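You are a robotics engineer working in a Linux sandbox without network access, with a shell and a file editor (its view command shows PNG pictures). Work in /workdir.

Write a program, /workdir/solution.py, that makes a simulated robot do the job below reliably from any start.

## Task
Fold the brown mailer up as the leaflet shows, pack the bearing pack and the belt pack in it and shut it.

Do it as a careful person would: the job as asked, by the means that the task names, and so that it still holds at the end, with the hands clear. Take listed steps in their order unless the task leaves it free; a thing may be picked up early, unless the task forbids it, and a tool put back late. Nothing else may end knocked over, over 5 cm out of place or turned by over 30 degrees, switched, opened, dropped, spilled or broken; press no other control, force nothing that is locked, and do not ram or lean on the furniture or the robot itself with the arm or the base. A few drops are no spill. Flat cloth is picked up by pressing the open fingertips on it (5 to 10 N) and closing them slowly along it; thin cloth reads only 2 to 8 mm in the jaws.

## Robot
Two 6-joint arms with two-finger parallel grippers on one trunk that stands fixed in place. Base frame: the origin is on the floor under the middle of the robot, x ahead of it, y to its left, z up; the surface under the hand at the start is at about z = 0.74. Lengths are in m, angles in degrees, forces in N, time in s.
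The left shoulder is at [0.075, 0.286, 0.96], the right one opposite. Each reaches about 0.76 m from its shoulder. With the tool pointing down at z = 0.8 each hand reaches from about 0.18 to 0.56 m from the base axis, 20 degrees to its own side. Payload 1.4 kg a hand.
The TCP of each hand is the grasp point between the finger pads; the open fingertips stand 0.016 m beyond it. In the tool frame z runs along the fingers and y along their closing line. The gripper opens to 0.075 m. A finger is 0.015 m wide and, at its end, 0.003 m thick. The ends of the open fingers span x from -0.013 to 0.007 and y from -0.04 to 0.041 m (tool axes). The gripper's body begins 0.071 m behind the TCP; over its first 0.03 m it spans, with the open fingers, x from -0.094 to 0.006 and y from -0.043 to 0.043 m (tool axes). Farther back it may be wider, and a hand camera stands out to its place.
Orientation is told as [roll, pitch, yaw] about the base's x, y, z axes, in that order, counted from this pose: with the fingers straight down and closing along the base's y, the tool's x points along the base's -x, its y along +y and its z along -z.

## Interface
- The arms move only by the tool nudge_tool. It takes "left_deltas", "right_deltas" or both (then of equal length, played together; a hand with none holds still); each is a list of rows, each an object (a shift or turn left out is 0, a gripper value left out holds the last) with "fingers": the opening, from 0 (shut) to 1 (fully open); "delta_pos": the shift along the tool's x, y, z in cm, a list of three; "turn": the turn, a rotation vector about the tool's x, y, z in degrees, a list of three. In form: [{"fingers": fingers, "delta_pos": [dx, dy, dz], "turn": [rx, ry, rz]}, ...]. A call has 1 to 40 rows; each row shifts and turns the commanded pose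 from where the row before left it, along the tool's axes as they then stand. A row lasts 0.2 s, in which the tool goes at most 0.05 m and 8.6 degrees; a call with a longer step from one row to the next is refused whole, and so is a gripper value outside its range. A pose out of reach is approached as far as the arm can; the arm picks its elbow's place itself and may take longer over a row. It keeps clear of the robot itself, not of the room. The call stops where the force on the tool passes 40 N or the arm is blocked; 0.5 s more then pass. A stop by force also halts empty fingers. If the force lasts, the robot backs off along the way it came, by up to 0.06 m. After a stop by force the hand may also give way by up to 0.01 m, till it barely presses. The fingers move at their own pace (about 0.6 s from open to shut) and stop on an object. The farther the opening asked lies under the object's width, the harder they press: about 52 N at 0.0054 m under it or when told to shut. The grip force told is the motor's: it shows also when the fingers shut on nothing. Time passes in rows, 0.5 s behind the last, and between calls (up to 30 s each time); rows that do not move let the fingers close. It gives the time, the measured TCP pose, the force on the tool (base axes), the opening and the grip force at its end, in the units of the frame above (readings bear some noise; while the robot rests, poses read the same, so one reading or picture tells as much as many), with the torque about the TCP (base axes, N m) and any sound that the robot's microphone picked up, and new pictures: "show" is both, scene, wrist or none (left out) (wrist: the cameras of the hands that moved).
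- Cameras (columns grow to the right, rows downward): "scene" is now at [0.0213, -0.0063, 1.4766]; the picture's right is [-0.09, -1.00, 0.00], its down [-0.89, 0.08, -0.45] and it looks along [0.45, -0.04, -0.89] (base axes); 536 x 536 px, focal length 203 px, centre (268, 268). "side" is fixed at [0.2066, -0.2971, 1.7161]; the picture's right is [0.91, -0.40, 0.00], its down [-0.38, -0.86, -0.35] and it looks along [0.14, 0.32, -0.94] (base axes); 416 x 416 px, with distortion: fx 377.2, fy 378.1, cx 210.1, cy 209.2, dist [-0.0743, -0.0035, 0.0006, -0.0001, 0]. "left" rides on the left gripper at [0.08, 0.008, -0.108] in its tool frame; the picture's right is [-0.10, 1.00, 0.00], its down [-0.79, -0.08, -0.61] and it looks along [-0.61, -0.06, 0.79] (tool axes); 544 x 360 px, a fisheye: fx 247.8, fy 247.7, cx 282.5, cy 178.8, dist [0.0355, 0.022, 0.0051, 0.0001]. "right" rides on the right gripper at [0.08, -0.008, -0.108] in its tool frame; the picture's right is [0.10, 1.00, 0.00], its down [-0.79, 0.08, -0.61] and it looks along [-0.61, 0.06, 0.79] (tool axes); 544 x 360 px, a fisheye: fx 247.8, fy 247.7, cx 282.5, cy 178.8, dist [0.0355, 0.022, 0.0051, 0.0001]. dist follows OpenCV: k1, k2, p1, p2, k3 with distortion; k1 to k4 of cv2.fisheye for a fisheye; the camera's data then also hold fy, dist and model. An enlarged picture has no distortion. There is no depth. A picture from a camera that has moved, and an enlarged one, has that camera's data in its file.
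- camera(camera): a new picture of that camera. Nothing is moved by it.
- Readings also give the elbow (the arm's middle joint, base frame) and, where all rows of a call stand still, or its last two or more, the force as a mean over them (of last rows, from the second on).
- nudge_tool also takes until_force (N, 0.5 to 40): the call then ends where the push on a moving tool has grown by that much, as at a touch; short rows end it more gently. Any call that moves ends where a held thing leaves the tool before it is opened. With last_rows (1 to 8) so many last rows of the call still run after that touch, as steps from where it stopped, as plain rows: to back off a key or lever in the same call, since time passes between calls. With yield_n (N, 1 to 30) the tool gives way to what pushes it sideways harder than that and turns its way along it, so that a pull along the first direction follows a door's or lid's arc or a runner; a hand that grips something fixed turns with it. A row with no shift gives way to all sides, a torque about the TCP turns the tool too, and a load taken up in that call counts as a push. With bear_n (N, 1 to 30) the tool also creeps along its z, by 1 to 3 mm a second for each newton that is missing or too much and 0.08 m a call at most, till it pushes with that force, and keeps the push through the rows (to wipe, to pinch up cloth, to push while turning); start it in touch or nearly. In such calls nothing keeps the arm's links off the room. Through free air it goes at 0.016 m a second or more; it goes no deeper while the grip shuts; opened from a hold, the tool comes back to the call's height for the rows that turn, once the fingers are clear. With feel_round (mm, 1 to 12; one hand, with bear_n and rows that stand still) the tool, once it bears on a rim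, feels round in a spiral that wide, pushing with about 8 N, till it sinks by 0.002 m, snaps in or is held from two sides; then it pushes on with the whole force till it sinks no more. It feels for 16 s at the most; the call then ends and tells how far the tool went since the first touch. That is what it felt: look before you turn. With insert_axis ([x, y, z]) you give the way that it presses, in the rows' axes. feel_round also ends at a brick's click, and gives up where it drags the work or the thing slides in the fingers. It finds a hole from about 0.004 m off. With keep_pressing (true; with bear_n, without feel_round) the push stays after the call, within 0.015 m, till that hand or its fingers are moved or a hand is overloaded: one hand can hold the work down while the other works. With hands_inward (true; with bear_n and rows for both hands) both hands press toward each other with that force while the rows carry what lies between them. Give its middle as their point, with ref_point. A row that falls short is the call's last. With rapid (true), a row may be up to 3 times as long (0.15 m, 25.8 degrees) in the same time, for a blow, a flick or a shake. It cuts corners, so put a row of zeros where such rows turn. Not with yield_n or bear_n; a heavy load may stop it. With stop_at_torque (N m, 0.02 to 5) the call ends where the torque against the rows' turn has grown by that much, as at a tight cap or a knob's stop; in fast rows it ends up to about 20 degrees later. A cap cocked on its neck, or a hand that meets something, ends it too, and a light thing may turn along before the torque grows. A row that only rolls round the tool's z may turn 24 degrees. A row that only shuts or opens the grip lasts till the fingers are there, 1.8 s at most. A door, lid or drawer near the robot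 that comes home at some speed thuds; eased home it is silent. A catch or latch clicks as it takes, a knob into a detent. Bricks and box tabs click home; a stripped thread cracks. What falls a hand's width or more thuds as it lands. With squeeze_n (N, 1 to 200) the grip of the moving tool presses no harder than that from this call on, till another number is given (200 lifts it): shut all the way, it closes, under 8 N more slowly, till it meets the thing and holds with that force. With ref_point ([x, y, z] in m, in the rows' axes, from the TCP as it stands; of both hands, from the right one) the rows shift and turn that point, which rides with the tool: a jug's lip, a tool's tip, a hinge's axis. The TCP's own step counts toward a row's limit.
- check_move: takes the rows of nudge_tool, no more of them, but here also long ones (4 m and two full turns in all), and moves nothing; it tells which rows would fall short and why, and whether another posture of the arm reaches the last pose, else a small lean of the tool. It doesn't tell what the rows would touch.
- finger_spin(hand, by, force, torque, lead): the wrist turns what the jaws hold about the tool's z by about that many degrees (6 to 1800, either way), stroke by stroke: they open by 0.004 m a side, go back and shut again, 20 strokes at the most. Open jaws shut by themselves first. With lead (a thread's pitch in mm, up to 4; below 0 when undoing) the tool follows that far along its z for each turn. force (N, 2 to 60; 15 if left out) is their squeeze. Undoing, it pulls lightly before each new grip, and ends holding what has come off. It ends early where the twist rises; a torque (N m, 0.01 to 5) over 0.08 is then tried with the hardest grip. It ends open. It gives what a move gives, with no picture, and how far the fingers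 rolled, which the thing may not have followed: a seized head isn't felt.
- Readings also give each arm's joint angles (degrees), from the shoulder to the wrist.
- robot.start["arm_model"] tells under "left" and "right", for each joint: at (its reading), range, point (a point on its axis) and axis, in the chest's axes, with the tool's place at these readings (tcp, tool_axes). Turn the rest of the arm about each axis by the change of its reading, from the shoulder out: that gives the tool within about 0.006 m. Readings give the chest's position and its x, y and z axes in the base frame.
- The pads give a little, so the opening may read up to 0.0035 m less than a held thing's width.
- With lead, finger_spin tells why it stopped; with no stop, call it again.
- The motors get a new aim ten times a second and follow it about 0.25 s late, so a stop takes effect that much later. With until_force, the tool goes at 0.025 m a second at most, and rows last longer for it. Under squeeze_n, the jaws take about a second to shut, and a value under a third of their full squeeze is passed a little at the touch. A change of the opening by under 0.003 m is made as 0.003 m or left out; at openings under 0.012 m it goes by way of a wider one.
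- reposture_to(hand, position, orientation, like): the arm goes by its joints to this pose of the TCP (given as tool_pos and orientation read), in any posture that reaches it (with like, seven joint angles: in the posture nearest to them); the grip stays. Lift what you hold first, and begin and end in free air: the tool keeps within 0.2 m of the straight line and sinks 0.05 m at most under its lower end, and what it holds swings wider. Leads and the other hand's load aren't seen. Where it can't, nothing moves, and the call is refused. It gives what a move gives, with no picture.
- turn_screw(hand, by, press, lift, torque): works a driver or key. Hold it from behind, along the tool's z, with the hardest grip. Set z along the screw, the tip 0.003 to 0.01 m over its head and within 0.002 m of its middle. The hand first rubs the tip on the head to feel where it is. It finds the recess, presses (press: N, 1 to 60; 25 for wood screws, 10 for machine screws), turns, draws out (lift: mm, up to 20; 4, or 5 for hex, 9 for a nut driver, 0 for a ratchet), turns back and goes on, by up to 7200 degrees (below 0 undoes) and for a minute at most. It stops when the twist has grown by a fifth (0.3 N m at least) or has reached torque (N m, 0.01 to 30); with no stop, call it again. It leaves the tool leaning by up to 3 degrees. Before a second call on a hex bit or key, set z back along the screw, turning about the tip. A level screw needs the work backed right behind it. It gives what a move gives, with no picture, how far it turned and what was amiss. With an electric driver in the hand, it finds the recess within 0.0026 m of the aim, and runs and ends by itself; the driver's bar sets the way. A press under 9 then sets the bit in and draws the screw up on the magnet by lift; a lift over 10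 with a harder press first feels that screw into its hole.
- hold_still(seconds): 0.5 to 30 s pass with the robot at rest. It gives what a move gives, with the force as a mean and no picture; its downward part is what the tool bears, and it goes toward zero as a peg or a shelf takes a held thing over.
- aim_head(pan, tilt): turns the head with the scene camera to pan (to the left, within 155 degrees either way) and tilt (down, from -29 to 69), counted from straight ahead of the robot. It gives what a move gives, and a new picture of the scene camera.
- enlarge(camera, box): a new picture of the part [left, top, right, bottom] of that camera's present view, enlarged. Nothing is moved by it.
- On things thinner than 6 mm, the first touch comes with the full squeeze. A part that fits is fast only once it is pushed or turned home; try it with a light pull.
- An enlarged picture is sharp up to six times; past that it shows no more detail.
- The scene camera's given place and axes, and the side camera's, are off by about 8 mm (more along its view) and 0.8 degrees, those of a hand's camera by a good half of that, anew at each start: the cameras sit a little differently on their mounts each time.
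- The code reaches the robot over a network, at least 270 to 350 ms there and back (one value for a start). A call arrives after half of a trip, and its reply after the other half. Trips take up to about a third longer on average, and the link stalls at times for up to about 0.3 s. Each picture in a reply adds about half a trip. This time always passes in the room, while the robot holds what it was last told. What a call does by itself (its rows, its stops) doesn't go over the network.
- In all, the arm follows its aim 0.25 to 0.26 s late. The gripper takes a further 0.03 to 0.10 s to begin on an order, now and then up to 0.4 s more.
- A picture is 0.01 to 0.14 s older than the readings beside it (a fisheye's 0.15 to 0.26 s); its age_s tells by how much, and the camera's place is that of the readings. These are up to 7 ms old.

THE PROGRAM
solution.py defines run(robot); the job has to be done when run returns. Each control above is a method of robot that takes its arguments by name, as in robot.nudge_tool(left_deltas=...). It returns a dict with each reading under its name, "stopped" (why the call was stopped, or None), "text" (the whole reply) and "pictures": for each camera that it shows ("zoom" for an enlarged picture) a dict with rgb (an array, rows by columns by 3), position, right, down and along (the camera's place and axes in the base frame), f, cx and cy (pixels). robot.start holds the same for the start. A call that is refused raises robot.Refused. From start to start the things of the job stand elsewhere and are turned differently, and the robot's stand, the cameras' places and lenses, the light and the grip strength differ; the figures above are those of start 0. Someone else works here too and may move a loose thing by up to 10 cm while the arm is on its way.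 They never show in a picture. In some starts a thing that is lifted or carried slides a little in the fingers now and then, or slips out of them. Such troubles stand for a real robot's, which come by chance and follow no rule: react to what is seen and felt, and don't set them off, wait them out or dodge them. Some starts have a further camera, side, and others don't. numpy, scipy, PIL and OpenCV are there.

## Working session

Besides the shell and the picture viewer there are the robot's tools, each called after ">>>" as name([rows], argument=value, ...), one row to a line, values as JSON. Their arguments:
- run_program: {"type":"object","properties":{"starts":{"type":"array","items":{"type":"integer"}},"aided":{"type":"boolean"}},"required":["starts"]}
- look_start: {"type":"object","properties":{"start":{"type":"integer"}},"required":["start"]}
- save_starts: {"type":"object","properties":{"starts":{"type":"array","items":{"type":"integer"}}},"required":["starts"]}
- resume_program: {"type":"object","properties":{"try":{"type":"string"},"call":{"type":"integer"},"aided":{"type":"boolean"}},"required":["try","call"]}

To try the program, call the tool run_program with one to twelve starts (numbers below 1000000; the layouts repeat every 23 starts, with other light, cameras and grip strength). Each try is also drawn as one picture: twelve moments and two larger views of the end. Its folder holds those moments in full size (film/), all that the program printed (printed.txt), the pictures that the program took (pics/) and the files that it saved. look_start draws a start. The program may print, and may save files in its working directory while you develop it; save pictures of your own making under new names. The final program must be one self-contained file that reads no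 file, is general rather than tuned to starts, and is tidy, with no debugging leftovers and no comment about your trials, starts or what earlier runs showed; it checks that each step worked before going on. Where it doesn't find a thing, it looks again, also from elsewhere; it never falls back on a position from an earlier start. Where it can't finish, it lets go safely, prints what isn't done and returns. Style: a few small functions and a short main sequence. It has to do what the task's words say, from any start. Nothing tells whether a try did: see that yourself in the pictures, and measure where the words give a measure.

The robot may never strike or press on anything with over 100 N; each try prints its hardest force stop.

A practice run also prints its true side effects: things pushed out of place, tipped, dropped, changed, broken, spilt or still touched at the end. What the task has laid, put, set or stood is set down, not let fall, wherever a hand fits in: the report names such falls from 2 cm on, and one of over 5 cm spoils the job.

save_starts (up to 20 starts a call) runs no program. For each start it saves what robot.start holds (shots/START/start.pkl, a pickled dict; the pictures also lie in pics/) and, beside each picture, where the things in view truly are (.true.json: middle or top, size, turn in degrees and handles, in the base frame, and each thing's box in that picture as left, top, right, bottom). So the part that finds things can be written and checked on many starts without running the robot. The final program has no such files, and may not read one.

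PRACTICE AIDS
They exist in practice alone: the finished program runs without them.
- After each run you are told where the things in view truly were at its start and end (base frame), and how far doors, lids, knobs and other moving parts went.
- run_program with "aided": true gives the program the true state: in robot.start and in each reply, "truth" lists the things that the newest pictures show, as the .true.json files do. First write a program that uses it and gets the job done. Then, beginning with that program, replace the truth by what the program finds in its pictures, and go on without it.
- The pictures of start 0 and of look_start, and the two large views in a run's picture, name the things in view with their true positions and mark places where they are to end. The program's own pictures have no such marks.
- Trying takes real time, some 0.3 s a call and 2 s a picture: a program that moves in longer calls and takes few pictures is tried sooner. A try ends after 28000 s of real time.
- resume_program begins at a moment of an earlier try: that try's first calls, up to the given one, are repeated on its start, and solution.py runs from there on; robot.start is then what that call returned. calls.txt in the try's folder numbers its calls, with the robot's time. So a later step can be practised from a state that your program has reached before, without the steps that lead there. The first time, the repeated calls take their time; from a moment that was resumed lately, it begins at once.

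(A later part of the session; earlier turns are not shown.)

```bash
cd /workdir; wc -l src/*.py; cat src/65_lid.py; cat src/80_jobs.py
```

```text
  177 src/10_base.py
  158 src/20_arm.py
  254 src/30_vision.py
  210 src/40_cell.py
  127 src/45_table.py
  105 src/47_plan.py
   58 src/50_setup.py
  104 src/60_fold.py
  111 src/62_sides.py
   96 src/65_lid.py
  159 src/70_packs.py
   35 src/80_jobs.py
 1594 total
# ---------------------------------------------------------------- the lid
# A flap of the lid is given by a point of its crease, the way out from there, the hand's lean, how far from
# the crease it is gripped, how far it is turned, and the force that bends it on.

Flap = namedtuple('Flap', 'hinge outward lean reach turn force')
TUCK, WING = Flap(vec(30, 0, 101.7), Z, 55, 20, 108, 4.5), Flap(vec(77, 0, 48), X, 69, 27, 100, 3.2)


def lid_lean(hand):
    """How far the lid leans forward from upright."""
    return hand.fold('back') + hand.fold('lid') - 90


def at_lid(hand, way, lean=None):
    """A way that is given from the hinge of an upright lid, for the lid as it leans."""
    turn = spin((lid_lean(hand) if lean is None else lean) * X)
    return Way(swung(vec(0, 52.5, 1.5), Y, 58, hand.fold('back')) + turn @ way.tip, turn @ way.tool, turn @ way.force, way.grip)


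def at_flap(hand, flap, reach, grip, angle=0, back=0, ahead=0, force=0, lean=None):
    """The fingers on both sides of a flap that is folded by the angle.  They may be drawn back, or set ahead of its plane."""
    turn = spin(angle * np.cross(Y, flap.outward))
    tip = reach * flap.outward - ahead * Y - back * tool(90, flap.lean)[:, 2]
    axes = tool(90, flap.lean - max(tip[0], 0) / 6)
    return at_lid(hand, Way(flap.hinge + turn @ tip, turn @ axes, -force * flap.outward, grip), lean)


def bearing_down(way):
    return way._replace(force=-5 * Z)


def hold_lid(hand):
    """Pinches the lid and its flat wing from the side."""
    hand.fly(at_flap(hand, WING, 70, 60))
    hand.move(at_flap(hand, WING, -23, 60), at_flap(hand, WING, -23, SHUT))
    hand.move(bearing_down(at_flap(hand, WING, -23, SHUT)))


def let_rise(hand, flap, lean=None):
    """Opens in front of the lid, so that a flap that was pressed flat on it can rise, and draws back."""
    hand.move(*[at_flap(hand, flap, -23, grip, ahead=max(grip / 2 - 5, 0), lean=lean) for grip in (SHUT, 25, 50, OPEN, OPEN)],
              at_flap(hand, flap, -15, OPEN, back=88, ahead=28, lean=lean))


def press_flat(hand, flap, start=0):
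    """Turns a flap in the fingers.  Then the front finger bends it on, till it can be pinched flat on the lid."""
    rest = 0.6 * flap.turn - 12
    hand.fly(at_flap(hand, flap, flap.reach, 50, start, 60))
    hand.move(at_flap(hand, flap, flap.reach, 50, start), at_flap(hand, flap, flap.reach, SHUT, start))
    hand.move(*[at_flap(hand, flap, flap.reach, SHUT, angle) for angle in (*np.linspace(start, flap.turn, 10), *np.linspace(flap.turn, rest, 5))])
    hand.move(at_flap(hand, flap, flap.reach, 30, rest), at_flap(hand, flap, flap.reach, 30, rest, 60),
              at_flap(hand, flap, 30, 42, back=50, ahead=5), at_flap(hand, flap, 45, 42, ahead=5))
    hand.move(*[at_flap(hand, flap, reach, grip, ahead=ahead, force=share * flap.force) for reach, grip, ahead, share in (
        (22, 42, 5, 0), (0, 42, 5, 0.8), (-12, 38, 7, 1), (-27, 28, 10, 0.9), (-27, 28, 10, 0.9), (-27, SHUT, 0, 0.6), (-23, SHUT, 0, 0))],
              pace=8, braced=True)


def fold_tuck(hand, holder):
    hold_lid(holder)
    hand.look()
    press_flat(hand, TUCK, hand.fold('tuck'))
    let_rise(hand, TUCK)
    hand.park()
    let_rise(holder, WING)
    holder.park()


def fold_wings(hand, holder):
    """Each hand in turn holds the lid while the other folds a wing.  The last one also bends the lid forward."""
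    hold_lid(holder)
    hand.look()
    for worker, other in ((hand, holder), (holder, hand)):
        press_flat(worker, WING)
        worker.move(bearing_down(at_flap(worker, WING, -23, SHUT)))
        let_rise(other, WING)
    hand.park()
    holder.move(*[bearing_down(at_flap(holder, WING, -23, SHUT, lean=lean)) for lean in (10, 20, 30, 40, 50, 58, 45, 33, 22)])
    let_rise(holder, WING, 22)
    holder.park()


def shut_lid(hand, helper):
    """One fingertip leads the lid down while the other bends the tuck flap in, till that is past the front wall."""
    def over_corner(lean, upright=0, clear=(0, 0, 0), force=0):
        axes = tool(90, 20, np.interp(lean, (25, 72), (10, 22)) + upright)
        return at_lid(hand, with_pad(vec(10, 2, 70) + clear, axes, Y, -force * Y, 36), lean)

    start = max(lid_lean(hand), 20)
    hand.fly(over_corner(start, clear=(20, 14, 48)))
    hand.move(over_corner(start, clear=(0, 10, 25)), pace=15)
    hand.move(*[over_corner(lean, clear=(0, 0, np.interp(lean, (start, 50), (20, 0))), force=1) for lean in np.linspace(start, 72, 12)], pace=15)
    hand.move(over_corner(73, 25, force=1), over_corner(75, 55, force=1.5),
              *[over_corner(lean, lean - 20, (0, 0, (lean - 75) / 1.5), force) for lean, force in ((80, 2), (85, 3), (90, 5), (93, 8), (93, 8))], pace=15)
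    hand.leave()


# ---------------------------------------------------------------- the job

def fold(cell, jobs):
    """Does the first of the jobs, and tells whether its creases stand as they should."""
    job, method = jobs[0], bring_within_reach(cell, jobs)
    method.work(Hand(cell, method.side), Hand(cell, -method.side))
    cell.box = cell.box.changed(folds={name: angle for name, angle in job.folds.items() if not cell.box.is_latched(name)})
    cell.track(*job.folds)
    return all(cell.box.folds[name] >= least for name, least in job.least.items())


Job = namedtuple('Job', 'name methods folds least do', defaults=({}, {}, fold))


def either_hand(work, suits=None):
    return [Method(work, side, suits) for side in SIDES]


JOBS = [
    Job('crease the lid', either_hand(crease_lid), {'lid': 12}, {'lid': 6}),
    Job('raise the back wall', either_hand(raise_back_wall), {'back': 22}, {'back': 10}),
    Job('lift the front wall', either_hand(lift_front_wall), {'front': 35}, {'front': 20}),
    Job('fold the front wall up', either_hand(fold_front_wall), {'front': 85}, {'front': 70}),
    Job('fold the back wall up', either_hand(fold_back_wall), {'back': 85, 'lid': 4}, {'back': 68}),
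    *[Job('fold two ears in', [Method(fold_ears, side)], {('front ear', side): 85, ('back ear', side): 85},
          {('front ear', side): 68, ('back ear', side): 68}) for side in SIDES],
    *[job for side in SIDES for job in (
        Job('lift a side flap', [Method(lift_side_flap, side)], {('outer', side): 30}, {('outer', side): 16}),
        Job('roll a side wall in', [Method(roll_side_wall, side)], {('outer', side): 50, ('rim', side): 50, ('inner', side): 60},
            {('inner', side): LATCHED['inner']}))],
    *[Job(name, either_hand(reach_berths), do=stow) for name in PACKS],
    Job('fold the tuck flap', either_hand(fold_tuck), {'tuck': 88}, {'tuck': 70}),
    Job('fold the wings', either_hand(fold_wings), {'lid': 28, ('wing', RIGHT): 92, ('wing', LEFT): 92}, {('wing', side): 80 for side in SIDES}),
    Job('shut the lid', either_hand(shut_lid), {'lid': 90}, {'lid': 82}),
]
```

```bash
cd /workdir; cat src/10_base.py src/20_arm.py; cat dev/win.py dev/x.py dev/common.py dev/clr.py
```

```text
"""Folds the brown mailer as its leaflet shows, packs the two packs and shuts the lid.

Lengths are in mm, angles in degrees, forces in N.  The box frame has its origin on the table under the
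middle of the box's floor, X to the box's right, Y toward its lid and Z up.  A side is +1 (right) or -1 (left).
"""
import copy
import re
from collections import namedtuple

import cv2
import numpy as np
from scipy.ndimage import map_coordinates
from scipy.optimize import least_squares
from scipy.spatial.transform import Rotation

X, Y, Z = np.eye(3)
RIGHT, LEFT = 1, -1
SIDES = (RIGHT, LEFT)


class Failed(Exception):
    """A step that could not be done."""


def vec(*values):
    return np.array(values, float)


def unit(v):
    return v / np.maximum(np.linalg.norm(v, axis=-1, keepdims=True), 1e-9)


def dot(a, b):
    return (a * b).sum(-1)


def spin(rotation_vector):
    return cv2.Rodrigues(np.radians(np.asarray(rotation_vector, float)))[0]


def spin_of(matrix):
    return Rotation.from_matrix(matrix).as_rotvec(degrees=True)


def sin(angle):
    return np.sin(np.radians(angle))


def cos(angle):
    return np.cos(np.radians(angle))


def bearing(x, y):
    return np.degrees(np.arctan2(y, x))


def wrap(angle):
    return (angle + 180) % 360 - 180


# ---------------------------------------------------------------- the mailer

CARD = 3.0
Panel = namedtuple('Panel', 'parent hinge axis outline')


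def blank_panels():
    """The die line.  A panel is named by its kind, and by its side too if it comes in a pair."""
    def whole(half):
        return np.array(half + [(-x, y) for x, y in half[::-1]], float)

    def strip(x0, y0, x1, y1):
        return [(x0, -y0), (x1, -y1), (x1, y1), (x0, y0)]

    ear = [(85, 54.5), (129.5, 55), (133.4, 58.5), (133, 90.6), (110, 106.5), (85, 107.5)]
    wing = [(77, 113), (82, 113), (89, 116), (103, 126), (115.5, 140), (125.8, 156), (125.7, 188.5), (77, 205.7)]
    inner = [(153.1, 49.5), (208, 46.5), (208, 37), (210.6, 35.5), (210.6, 18.5), (208, 17)]
    panels = {
        'floor': Panel(None, 0 * X, X, whole([(88.2, -52.5), (88.2, 52.5)])),
        'front': Panel('floor', -52.5 * Y, -X, whole([(85, -52.5), (85, -110), (10.5, -110), (7.5, -102.5), (1, -99.5)])),
        'back': Panel('floor', 52.5 * Y, X, whole([(85, 52.5), (85, 110.5)])),
        'lid': Panel('back', 110.5 * Y, X, whole([(77, 110.5), (77, 212.2)])),
        'tuck': Panel('lid', 212.2 * Y, X, whole([(72.5, 212.2), (72.5, 243), (70, 253), (62, 262), (52, 264.5)]))}
    for side in SIDES:
        for kind, parent, hinge, outline in (
                ('front ear', 'front', 85, [(x, -y) for x, y in ear]),
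                ('back ear', 'back', 85, ear),
                ('wing', 'lid', 77, wing),
                ('outer', 'floor', 88.2, strip(88.2, 53.5, 146.3, 53.5)),
                ('rim', ('outer', side), 146.3, strip(146.3, 49.5, 153.1, 49.5)),
                ('inner', ('rim', side), 153.1, inner + [(x, -y) for x, y in inner[::-1]])):
            panels[kind, side] = Panel(parent, side * hinge * X, -side * Y, np.array(outline) * (side, 1.0))
    return panels


def border(outline, spacing=4):
    """Points along an outline and the outward normal at each."""
    turning = np.sign(cv2.contourArea(outline.astype('float32'), True))
    points, normals = [], []
    for a, b in zip(outline, np.roll(outline, -1, 0)):
        count = int(np.linalg.norm(b - a) / spacing)
        points += [[*(a + (b - a) * (i + 0.5) / count), 0] for i in range(count)]
        normals += [turning * unit(vec(b[1] - a[1], a[0] - b[0], 0))] * count
    return np.array(points), np.array(normals)


def stencil(outline):
    mask = np.zeros((1200, 1200), 'uint8')
    return cv2.fillPoly(mask, [np.round(outline * 2 + 600).astype('int32')], 1).astype(bool)


def within(name, points):
    """Which points of the die line's plane lie on a panel."""
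    u, v = np.clip(points[:, :2] * 2 + 600.5, 0, 1199).astype(int).T
    return STENCILS[name][v, u]


PANELS = blank_panels()
BORDERS = {name: border(panel.outline) for name, panel in PANELS.items()}
STENCILS = {name: stencil(panel.outline) for name, panel in PANELS.items()}
IS_CUT = np.concatenate([~np.any([within(other, points + 0.9 * normals) for other in PANELS if other != name], 0)
                         for name, (points, normals) in BORDERS.items()])
LATCHED = {'front ear': 90, 'back ear': 90, 'outer': 90, 'rim': 81, 'inner': 99}
MIDDLE = vec(0, 45, 0)          # the flat blank's centre of mass


class Box:
    """Where the mailer lies, the direction of its Y, and how far each crease is folded."""

    def __init__(self, origin, heading, folds=None):
        self.origin, self.heading, self.folds = np.array(origin, float), heading, dict(folds or {})
        self.axes = spin((heading - 90) * Z)

    def point(self, local):
        return self.origin + np.asarray(local) @ self.axes.T

    def local(self, point):
        return (np.asarray(point) - self.origin) @ self.axes

    def changed(self, shift=(0, 0, 0), folds=None):
        """A copy, shifted by x, y and a turn, with some folds replaced."""
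        return Box(self.origin + (*shift[:2], 0), self.heading + shift[2], {**self.folds, **(folds or {})})

    def is_latched(self, name):
        """Whether a panel is part of a side wall whose tabs are in their slots."""
        return name[0] in LATCHED and self.folds.get(('inner', name[1])) == LATCHED['inner']

    def frames(self):
        """For each panel, the map from the die line to its mid-plane in the base frame."""
        frames = {None: (self.axes, self.origin + CARD / 2 * Z)}
        for name, panel in PANELS.items():
            axes, origin = frames[panel.parent]
            fold = spin(panel.axis * self.folds.get(name, 0))
            frames[name] = axes @ fold, origin + axes @ (panel.hinge - fold @ panel.hinge)
        del frames[None]
        return frames

    def edges(self):
        """Points on all panels' borders, their outward normals and their panels' normals."""
        parts = [(BORDERS[name][0] @ axes.T + origin, BORDERS[name][1] @ axes.T, np.tile(axes[:, 2], (len(BORDERS[name][0]), 1)))
                 for name, (axes, origin) in self.frames().items()]
        return [np.vstack(part) for part in zip(*parts)]

    def middle(self):
        """About where the centre of mass lies, in the box frame."""
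        return MIDDLE * (1 + 2 * cos(self.folds.get('back', 0))) / 3

    def first_hit(self, eye, points):
        """At what share of the way from the eye to each point the card is met (inf for never)."""
        nearest = np.full(len(points), np.inf)
        for name, (axes, origin) in self.frames().items():
            start, rays = (eye - origin) @ axes, (points - eye) @ axes
            share = -start[2] / (rays[:, 2] + 1e-9)
            nearest = np.where(within(name, start + rays * share[:, None]) & (share > 0), np.minimum(nearest, share), nearest)
        return nearest


# ---------------------------------------------------------------- the arms

LIMITS = vec([-148, 173], [-88, 118], [2, 175], [-88, 88], [2, 178], [-118, 118])
UPPER_ARM, FOREARM, FOREARM_BEND, WRIST, HAND, HAND_OFFSET, TIP = 264, 252.3, 13.76, 74, 182.3, 44, 16
MOTOR_GIVE = np.degrees(0.001 / vec(60, 60, 50, 10, 10, 10))    # degrees per N mm; this shows in the readings
WRIST_GIVE = vec(0, 0, 0, 0.0012, 0.0012, 0.0012)               # degrees per N mm; this does not
FRICTION_LAG = vec(0.28, 0.3, 0.28, 0.7, 0.75, 0.75)            # by which an unloaded joint trails its command
LOAD_FRICTION = 0.12
WEIGHTS = vec(0, 26, 20, 9.8, 9.8, 9.8)                         # what each joint carries, reckoned at the hand
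BACKLASH = 0.1
TRUNK_FRONT = 170
POINTING_DOWN = np.diag([-1.0, 1.0, -1.0])
NO_FORCE = np.zeros(3)
Way = namedtuple('Way', 'tip tool force grip', defaults=(NO_FORCE, None))


def tool(sail=0, back=0, out=0):
    """The right hand's axes in the box frame.  The fingers' slanted edge (the sail) first points along Y;
    the hand then leans back toward -Y and out toward X, and the whole is turned about Z by `sail`."""
    return spin(sail * Z) @ spin(out * Y) @ spin(back * X) @ spin(90 * Z) @ POINTING_DOWN


class Arm:
    """Kinematics of one arm, with its errors of build, and the pose that it was last told."""

    def __init__(self, side):
        self.side, self.name = side, 'right' if side == RIGHT else 'left'
        self.shoulder = vec(60, -300 * side, 960)
        self.errors = np.zeros((6, 3))      # six joint zeros, base shift and turn, camera shift and turn
        self.friction, self.going = FRICTION_LAG.copy(), np.zeros(6)
        self.as_read = self.joints = self.opening = self.command = self.aim = self.turning_point = None

    def forward(self, q):
        """The fingertips' nominal place, the tool's axes, and the joints' levers for a force at a point."""
        out = vec(cos(q[0]), self.side * sin(q[0]), 0)
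        across, pitch = np.cross(Z, out), q[1] + q[2] + q[3]

        def link(angle):
            return sin(angle) * out + cos(angle) * Z

        upper = self.shoulder + 20 * out
        elbow = upper + UPPER_ARM * link(q[1])
        fore = elbow + FOREARM * link(q[1] + q[2] - FOREARM_BEND)
        wrist = fore + WRIST * link(pitch)
        yaw_axis = self.side * link(pitch + 90)
        axes = spin(yaw_axis * (q[4] - 90)) @ np.c_[link(pitch + 90), across, link(pitch)]
        axes = axes @ spin(self.side * q[5] * Z)
        tip = wrist + HAND * axes[:, 2] + HAND_OFFSET * axes[:, 0]
        joint_axes = [self.side * Z, across, across, across, yaw_axis, self.side * axes[:, 2]]
        return tip, axes, lambda point: np.cross(joint_axes, point - np.array([self.shoulder, upper, elbow, fore, wrist, wrist]))

    def inverse(self, tip, axes):
        """The joint angles for a pose, or for an array of poses."""
        tool_x, tool_y, tool_z = np.moveaxis(axes, -1, 0)
        wrist = tip - HAND * tool_z - HAND_OFFSET * tool_x - self.shoulder
        out = unit(wrist * (1, 1, 0))
        pitch = bearing(tool_z[..., 2], dot(tool_z, out)) % 360
        yaw = np.degrees(np.arcsin(np.clip(dot(tool_z, np.cross(Z, out)), -1, 1)))
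        unrolled = cos(pitch)[..., None] * out - sin(pitch)[..., None] * Z
        roll = bearing(dot(unrolled, tool_x), -dot(unrolled, tool_y))
        r, z = dot(wrist, out) - 20 - WRIST * sin(pitch), wrist[..., 2] - WRIST * cos(pitch)
        elbow = np.degrees(np.arccos(np.clip((r * r + z * z - UPPER_ARM ** 2 - FOREARM ** 2) / (2 * UPPER_ARM * FOREARM), -1, 1)))
        lift = bearing(z, r) - bearing(UPPER_ARM + FOREARM * cos(elbow), FOREARM * sin(elbow))
        elbow += FOREARM_BEND
        return np.stack([self.side * bearing(out[..., 0], out[..., 1]), lift, elbow, pitch - lift - elbow,
                         90 - self.side * yaw, self.side * roll], -1)

    def torques(self, q, force=NO_FORCE):
        """The joints' torques from the arm's weight, and for a push of the fingertips."""
        tip, axes, levers = self.forward(q)
        return -WEIGHTS * levers(tip - axes @ vec(35, 0, 140))[:, 2], levers(tip) @ force

    def sag(self, q):
        return WRIST_GIVE * self.torques(q)[0]

    def lag(self, q, force=NO_FORCE):
        weight, push = self.torques(q, force)
        return self.friction + LOAD_FRICTION * MOTOR_GIVE * abs(weight - push)

    def pose(self, q=None, errors=None):
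        """Where the fingertips and the tool truly are at these joint readings."""
        q, errors = self.joints if q is None else q, self.errors if errors is None else errors
        tip, axes, _ = self.forward(q + errors[:2].ravel() + self.sag(q))
        tilt = spin(errors[3])
        return self.shoulder + errors[2] + tilt @ (tip - self.shoulder), tilt @ axes

    def solve(self, way):
        tilt = spin(-self.errors[3])
        q = self.inverse(self.shoulder + tilt @ (way.tip - self.shoulder - self.errors[2]), tilt @ way.tool)
        return q - self.errors[:2].ravel() - self.sag(q)

    def outline(self, way, q):
        """Outermost points of the hand, its camera and the wrist."""
        width = 37 + (self.opening if way.grip is None else way.grip) / 2
        points = [way.tip + way.tool @ vec(*point) for point in (
            (0, 0, 0), (-81, width, -86), (-81, -width, -86), (6, width, -86), (6, -width, -86), (100, 0, -128), (-HAND_OFFSET, 0, -HAND))]
        pitch = q[..., 1:4].sum(-1, keepdims=True)
        return np.array(points + [points[-1] - WRIST * (sin(pitch) * unit((points[-1] - self.shoulder) * (1, 1, 0)) + cos(pitch) * Z)])

    def margin(self, way):
        """What the arm has to spare at a pose: degrees to a joint's limit, or steps of 3 mm to its full stretch or the trunk."""
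        q = self.inverse(way.tip, way.tool)
        x, _, z = np.moveaxis(self.outline(way, q), -1, 0)
        trunk = np.minimum(np.min(x[:-2] + 0.75 * np.maximum(z[:-2] - 860, 0), 0), np.min(x[-2:] + 0.4 * np.maximum(z[-2:] - 910, 0), 0))
        stretch = (UPPER_ARM + FOREARM) * (cos(6) - cos((q[..., 2] - FOREARM_BEND) / 2))
        return np.min([np.minimum(q - LIMITS[:, 0], LIMITS[:, 1] - q).min(-1), stretch / 3, (trunk - TRUNK_FRONT) / 3], 0)

    def read(self, reading):
        axes = Rotation.from_euler('xyz', reading[self.name + '_orientation'], degrees=True).as_matrix() @ POINTING_DOWN
        self.as_read = 1000 * vec(*reading[self.name + '_tool_pos']) + TIP * axes[:, 2], axes
        self.joints = self.inverse(*self.as_read) - BACKLASH * self.going
        self.opening = 1000 * reading[self.name + '_opening']

    def steps(self, ways, pace):
        """The poses, one for each row, on straight lines through the ways."""
        steps, last = [], self.aim
        for way in ways:
            turn, swing = spin_of(last.tool.T @ way.tool), abs(self.inverse(*way[:2]) - self.inverse(*last[:2]))[:5].max()
            count = int(np.ceil(max(max(np.linalg.norm(way.tip - last.tip), 4.5 * swing) / pace, np.linalg.norm(turn) / 7,
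                                    np.linalg.norm(way.force - last.force) / 4, 1)))
            steps += [Way(last.tip + (way.tip - last.tip) * share, last.tool @ spin(turn * share),
                          last.force + (way.force - last.force) * share, way.grip)
                      for share in np.arange(1, count + 1) / count]
            last = way
        return steps

    def glide(self, way):
        """The poses, one for each row, on a straight line in joint space."""
        start, end = self.solve(self.aim), self.solve(way)
        poses = [self.pose(start + (end - start) * share) for share in np.linspace(0, 1, 9)]
        count = 1 + int(8 * max(max(np.linalg.norm(b[0] - a[0]) / 44, np.linalg.norm(spin_of(a[1].T @ b[1])) / 7.8)
                                for a, b in zip(poses, poses[1:])))
        return [Way(*self.pose(start + (end - start) * i / count), grip=way.grip) for i in range(1, count)] + [way]

    def rows(self, steps):
        """Rows for the steps, each with the state after it.  The command leads each joint by its friction
        and by what the soft joint gives under the step's force."""
        rows, (point, axes), going, turning_point = [], self.command, self.going, self.turning_point
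        for step in steps:
            q = self.solve(step)
            moving = (abs(q - turning_point) > 0.3) | ((q - turning_point) * going > 0)
            going, turning_point = np.where(moving, np.sign(q - turning_point), going), np.where(moving, q, turning_point)
            told = q + going * self.lag(q, step.force) + (MOTOR_GIVE + WRIST_GIVE) * self.torques(q, step.force)[1]
            tip, new_axes, _ = self.forward(np.clip(told, LIMITS[:, 0] + 1, LIMITS[:, 1] - 1))
            shift, turn = (tip - TIP * new_axes[:, 2] - point) @ axes, spin_of(axes.T @ new_axes)
            share = 1 / max(1, np.linalg.norm(shift) / 49, np.linalg.norm(turn) / 8.5)
            point, axes = point + axes @ shift * share, axes @ spin(turn * share)
            row = {'delta_pos': list(shift * share / 10), 'turn': list(turn * share)}
            rows.append((row if step.grip is None else {**row, 'fingers': step.grip / 75}, ((point, axes), step, going, turning_point)))
        return rows

    def learn_lag(self, travel):
        """After a move through free air, notes how far the joints that moved have stayed behind."""
        point, axes = self.command
        behind = self.inverse(point + TIP * axes[:, 2], axes) - self.joints
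        self.friction += 0.3 * np.clip(behind * self.going - self.lag(self.joints), -0.5, 0.5) * (travel * self.going > 1.5)


"""python3 dev/win.py job... : comfort against x (heading 0, y=YY)"""
exec(open('/tmp/ld.py').read())
class T:
    def room(s,p,h=0): return np.full(np.shape(p),500.)
    def from_end(s,p): return np.imag(p)+450
import types
cell=types.SimpleNamespace(table=T(),arms={s:Arm(s) for s in SIDES},box=Box((0,0,740),0))
for a in cell.arms.values(): a.opening=0
xs=np.arange(320,481,20); print(' '*28,xs); YY=float(os.environ.get('YY',20)); HH=float(os.environ.get('HH',0))
for i in sys.argv[1:]:
    for m in JOBS[int(i)].methods[:1]:
        print(f'{i} {m.work.__name__:18s} {m.side:2d} n={len(rehearse(m)):2d}',comfort(cell,m,stacked([Box((x,YY,740),HH) for x in xs])).round().astype(int))
        for x in (360,440):
            b=Box((x,YY,740),HH); s,w=min(rehearse(m),key=lambda sw:cell.arms[sw[0]].margin(placed(b,*sw))); print('     ',x,'hand' if s==m.side else 'holder',w.tip.round(),cell.arms[s].inverse(*placed(b,s,w)[:2]).round())
def run(robot):
    global VERBOSE, PEEK_AT; VERBOSE = True; PEEK_AT = ((0, 20, 80), 200)
    cell = begin(robot)
    SPLIT['fold_tuck'] = 4; SPLIT['press_wing_flat'] = 8; SPLIT['fold_wings'] = 6
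    do(cell, 13, 14)
def J(cell, s):
    a = cell.arms[s]; p, ax = a.command
    log('     q-aim', a.joints - a.solve(a.aim), 'told-q', a.inverse(p + TIP * ax[:, 2], ax) - a.joints, 'lag', a.going * a.lag(a.joints))
_best_place = best_place
def best_place(cell, jobs):
    goal, count = _best_place(cell, jobs); log('  goal', goal.origin, f'{wrap(goal.heading):.0f}', count); return goal, count
_drag = drag
def drag(cell, side, path):
    global VERBOSE
    v, VERBOSE = VERBOSE, False; log('  drag', side, np.round(path[0]), np.round(path[-1])); _drag(cell, side, path); VERBOSE = v
_bring = bring_within_reach
def bring_within_reach(cell, jobs):
    m = _bring(cell, jobs); log('--', jobs[0].name, m.work.__name__, m.side, f'{best_method(cell, jobs[0].methods)[1]:.0f}')
    if jobs[0] in JOBS: save(cell, f'pre{len(JOBS) - len(jobs)}')
    return m
def do(cell, first, last=None):
    for i in range(first, (last or first) + 1):
        ok = JOBS[i].do(cell, JOBS[i:]); save(cell, f'j{i}')
        if not ok and hasattr(cell.robot.r, 'nudge_tool'): raise Failed('not done: ' + JOBS[i].name)
PEEK = set()
_hmove = Hand.move
def hmove(self, *ways, **kw):
    import sys
    name = sys._getframe(1).f_code.co_name; n = SPLIT.get(name, 99)
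    for i in range(0, len(ways), n):
        _hmove(self, *ways[i:i + n], **kw)
        if name in PEEK or name in SPLIT: shot(self.cell, *PEEK_AT)
SPLIT = {}
Hand.move = hmove
PEEK_AT = ((0, 20, 40), 230)
def is_packed(cell, name):
    view, pack = cell.look(cell.box.origin, 150), PACKS[name]
    points = cell.box.point([(x, y, CARD + PACK_HEIGHT) for x in range(-76, 77, 2) for y in range(-48, 49, 2)])
    share = 4 * pack.is_its_colour(*view.sample(view.project(points))).sum() / (pack.length * pack.width); log(f'  {name} share {share:.2f}')
    return share > 0.15
exec(open('/tmp/ld.py').read())
from scipy.spatial import cKDTree, ConvexHull
def hullpts(P,sp=3):
    P=np.array(P,float); out=[]
    for s in ConvexHull(P).simplices:
        a,b,c=P[s]; n=int(max(np.linalg.norm(a-b),np.linalg.norm(a-c),np.linalg.norm(b-c))/sp)+1
        out+=[a+(b-a)*i/n+(c-a)*j/n for i in range(n+1) for j in range(n+1-i)]
    return np.unique(np.round(np.array(out)/2)*2,axis=0)
def boxp(x,y,z): return [(a,b,c) for a in x for b in y for c in z]
LV=[(0,-6,2),(12,-15,3),(27,-28,5),(45,-45,13),(58,-65,20),(68,-94,25),(86,-94,37)]
def lev(d,xs,t): return [(6,0,-d),(xs,0,-d),(6,t*.6,-d),(max(xs/2,-25),t,-d),(xs,min(t,3+max(d-50,0)),-d)]
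FING=np.vstack([hullpts(lev(*a)+lev(*b),2.5) for a,b in zip(LV,LV[1:])])
BODY={'base':hullpts(boxp((-90,6),(-57,57),(-86,-112)),4),'cam':np.vstack([hullpts(boxp((72,104),(-22,14),(-110,-145)),4),hullpts(boxp((6,90),(-8,4),(-118,-128)),4)]),
 'wrist':hullpts([(-44+33*cos(a),33*sin(a),z) for a in range(0,360,45) for z in (-112,-215)],5)}
def parts(way,grip):
    f=np.vstack([FING+(0,grip/2,0),(FING+(0,grip/2,0))*(1,-1,1)])
    P={'tip':f[f[:,2]>-13],'finger':f[(f[:,2]<=-13)&(f[:,2]>-50)],'sail':f[f[:,2]<=-50],**BODY}
    return {k:way.tip+v@way.tool.T for k,v in P.items()}
PP={n:np.c_[(np.argwhere(STENCILS[n][::4,::4])[:,::-1]*4-600)/2.,np.zeros(STENCILS[n][::4,::4].sum())] for n in PANELS}
B0=Box((0,0,0),90)
def nm(k): return k if isinstance(k,str) else k[0].replace(' ear','E')+'RL'[k[1]<0]
def clr(way,folds,side=1,grip=None,other=None,lim=7):
    g=way.grip if grip is None else grip; P=parts(placed(B0,side,way),g or 0); out=[]
    for n,(ax,o) in Box((0,0,0),90,folds).frames().items():
        T=cKDTree(PP[n]@ax.T+o)
        for k,p in P.items():
            d,i=T.query(p,distance_upper_bound=lim+1.5); j=d.argmin()
            if d[j]<lim+1.5: out.append(f'{k}-{nm(n)} {d[j]-1.5:.0f}')
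    for k,p in P.items():
        if k not in('tip','finger') and p[:,2].min()<18: out.append(f'{k}-TABLE {p[:,2].min():.0f}')
    if other is not None:
        Q=np.vstack(list(parts(placed(B0,-side,other),other.grip or 0).values())); d=cKDTree(Q).query(np.vstack(list(P.values())),distance_upper_bound=40)[0].min()
        if d<40: out.append(f'HANDS {d:.0f}')
    return ', '.join(out)
def both(kind,v): return {(kind,1):v,(kind,-1):v}
from scipy.ndimage import distance_transform_edt
DM={n:(distance_transform_edt(~STENCILS[n])/2).astype('float32') for n in PANELS}
def thin(p,sp): return p[np.unique(np.round(p/sp).astype(int),axis=0,return_index=True)[1]]
FT=thin(FING,4); BT=thin(np.vstack(list(BODY.values())),7)
def gap(way,folds,skip=(),grip=None,dmin=0,frames=None):
    """least distance of the right hand (beyond dmin from the tip) to the card and the table"""
    g=(way.grip if grip is None else grip) or 0; f=FT[FT[:,2]<=-dmin]+(0,g/2,0); P=way.tip+np.vstack([f,f*(1,-1,1),BT])@way.tool.T
    best=(P[len(f)*2:,2].min()-12,'table')
    for n,(ax,o) in (frames or Box((0,0,0),90,folds).frames()).items():
        if n in skip: continue
        L=(P-o)@ax; u,v=np.clip(L[:,:2]*2+600.5,0,1199).astype(int).T
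        best=min(best,(float(np.hypot(DM[n][v,u],L[:,2]).min()-1.5),nm(n)))
    return best
ARMS={s:Arm(s) for s in SIDES}
for a in ARMS.values(): a.opening=0
def reach(way,side=1,box=Box((420,0,740),0)): return float(ARMS[side].margin(placed(box,side,way)))
```

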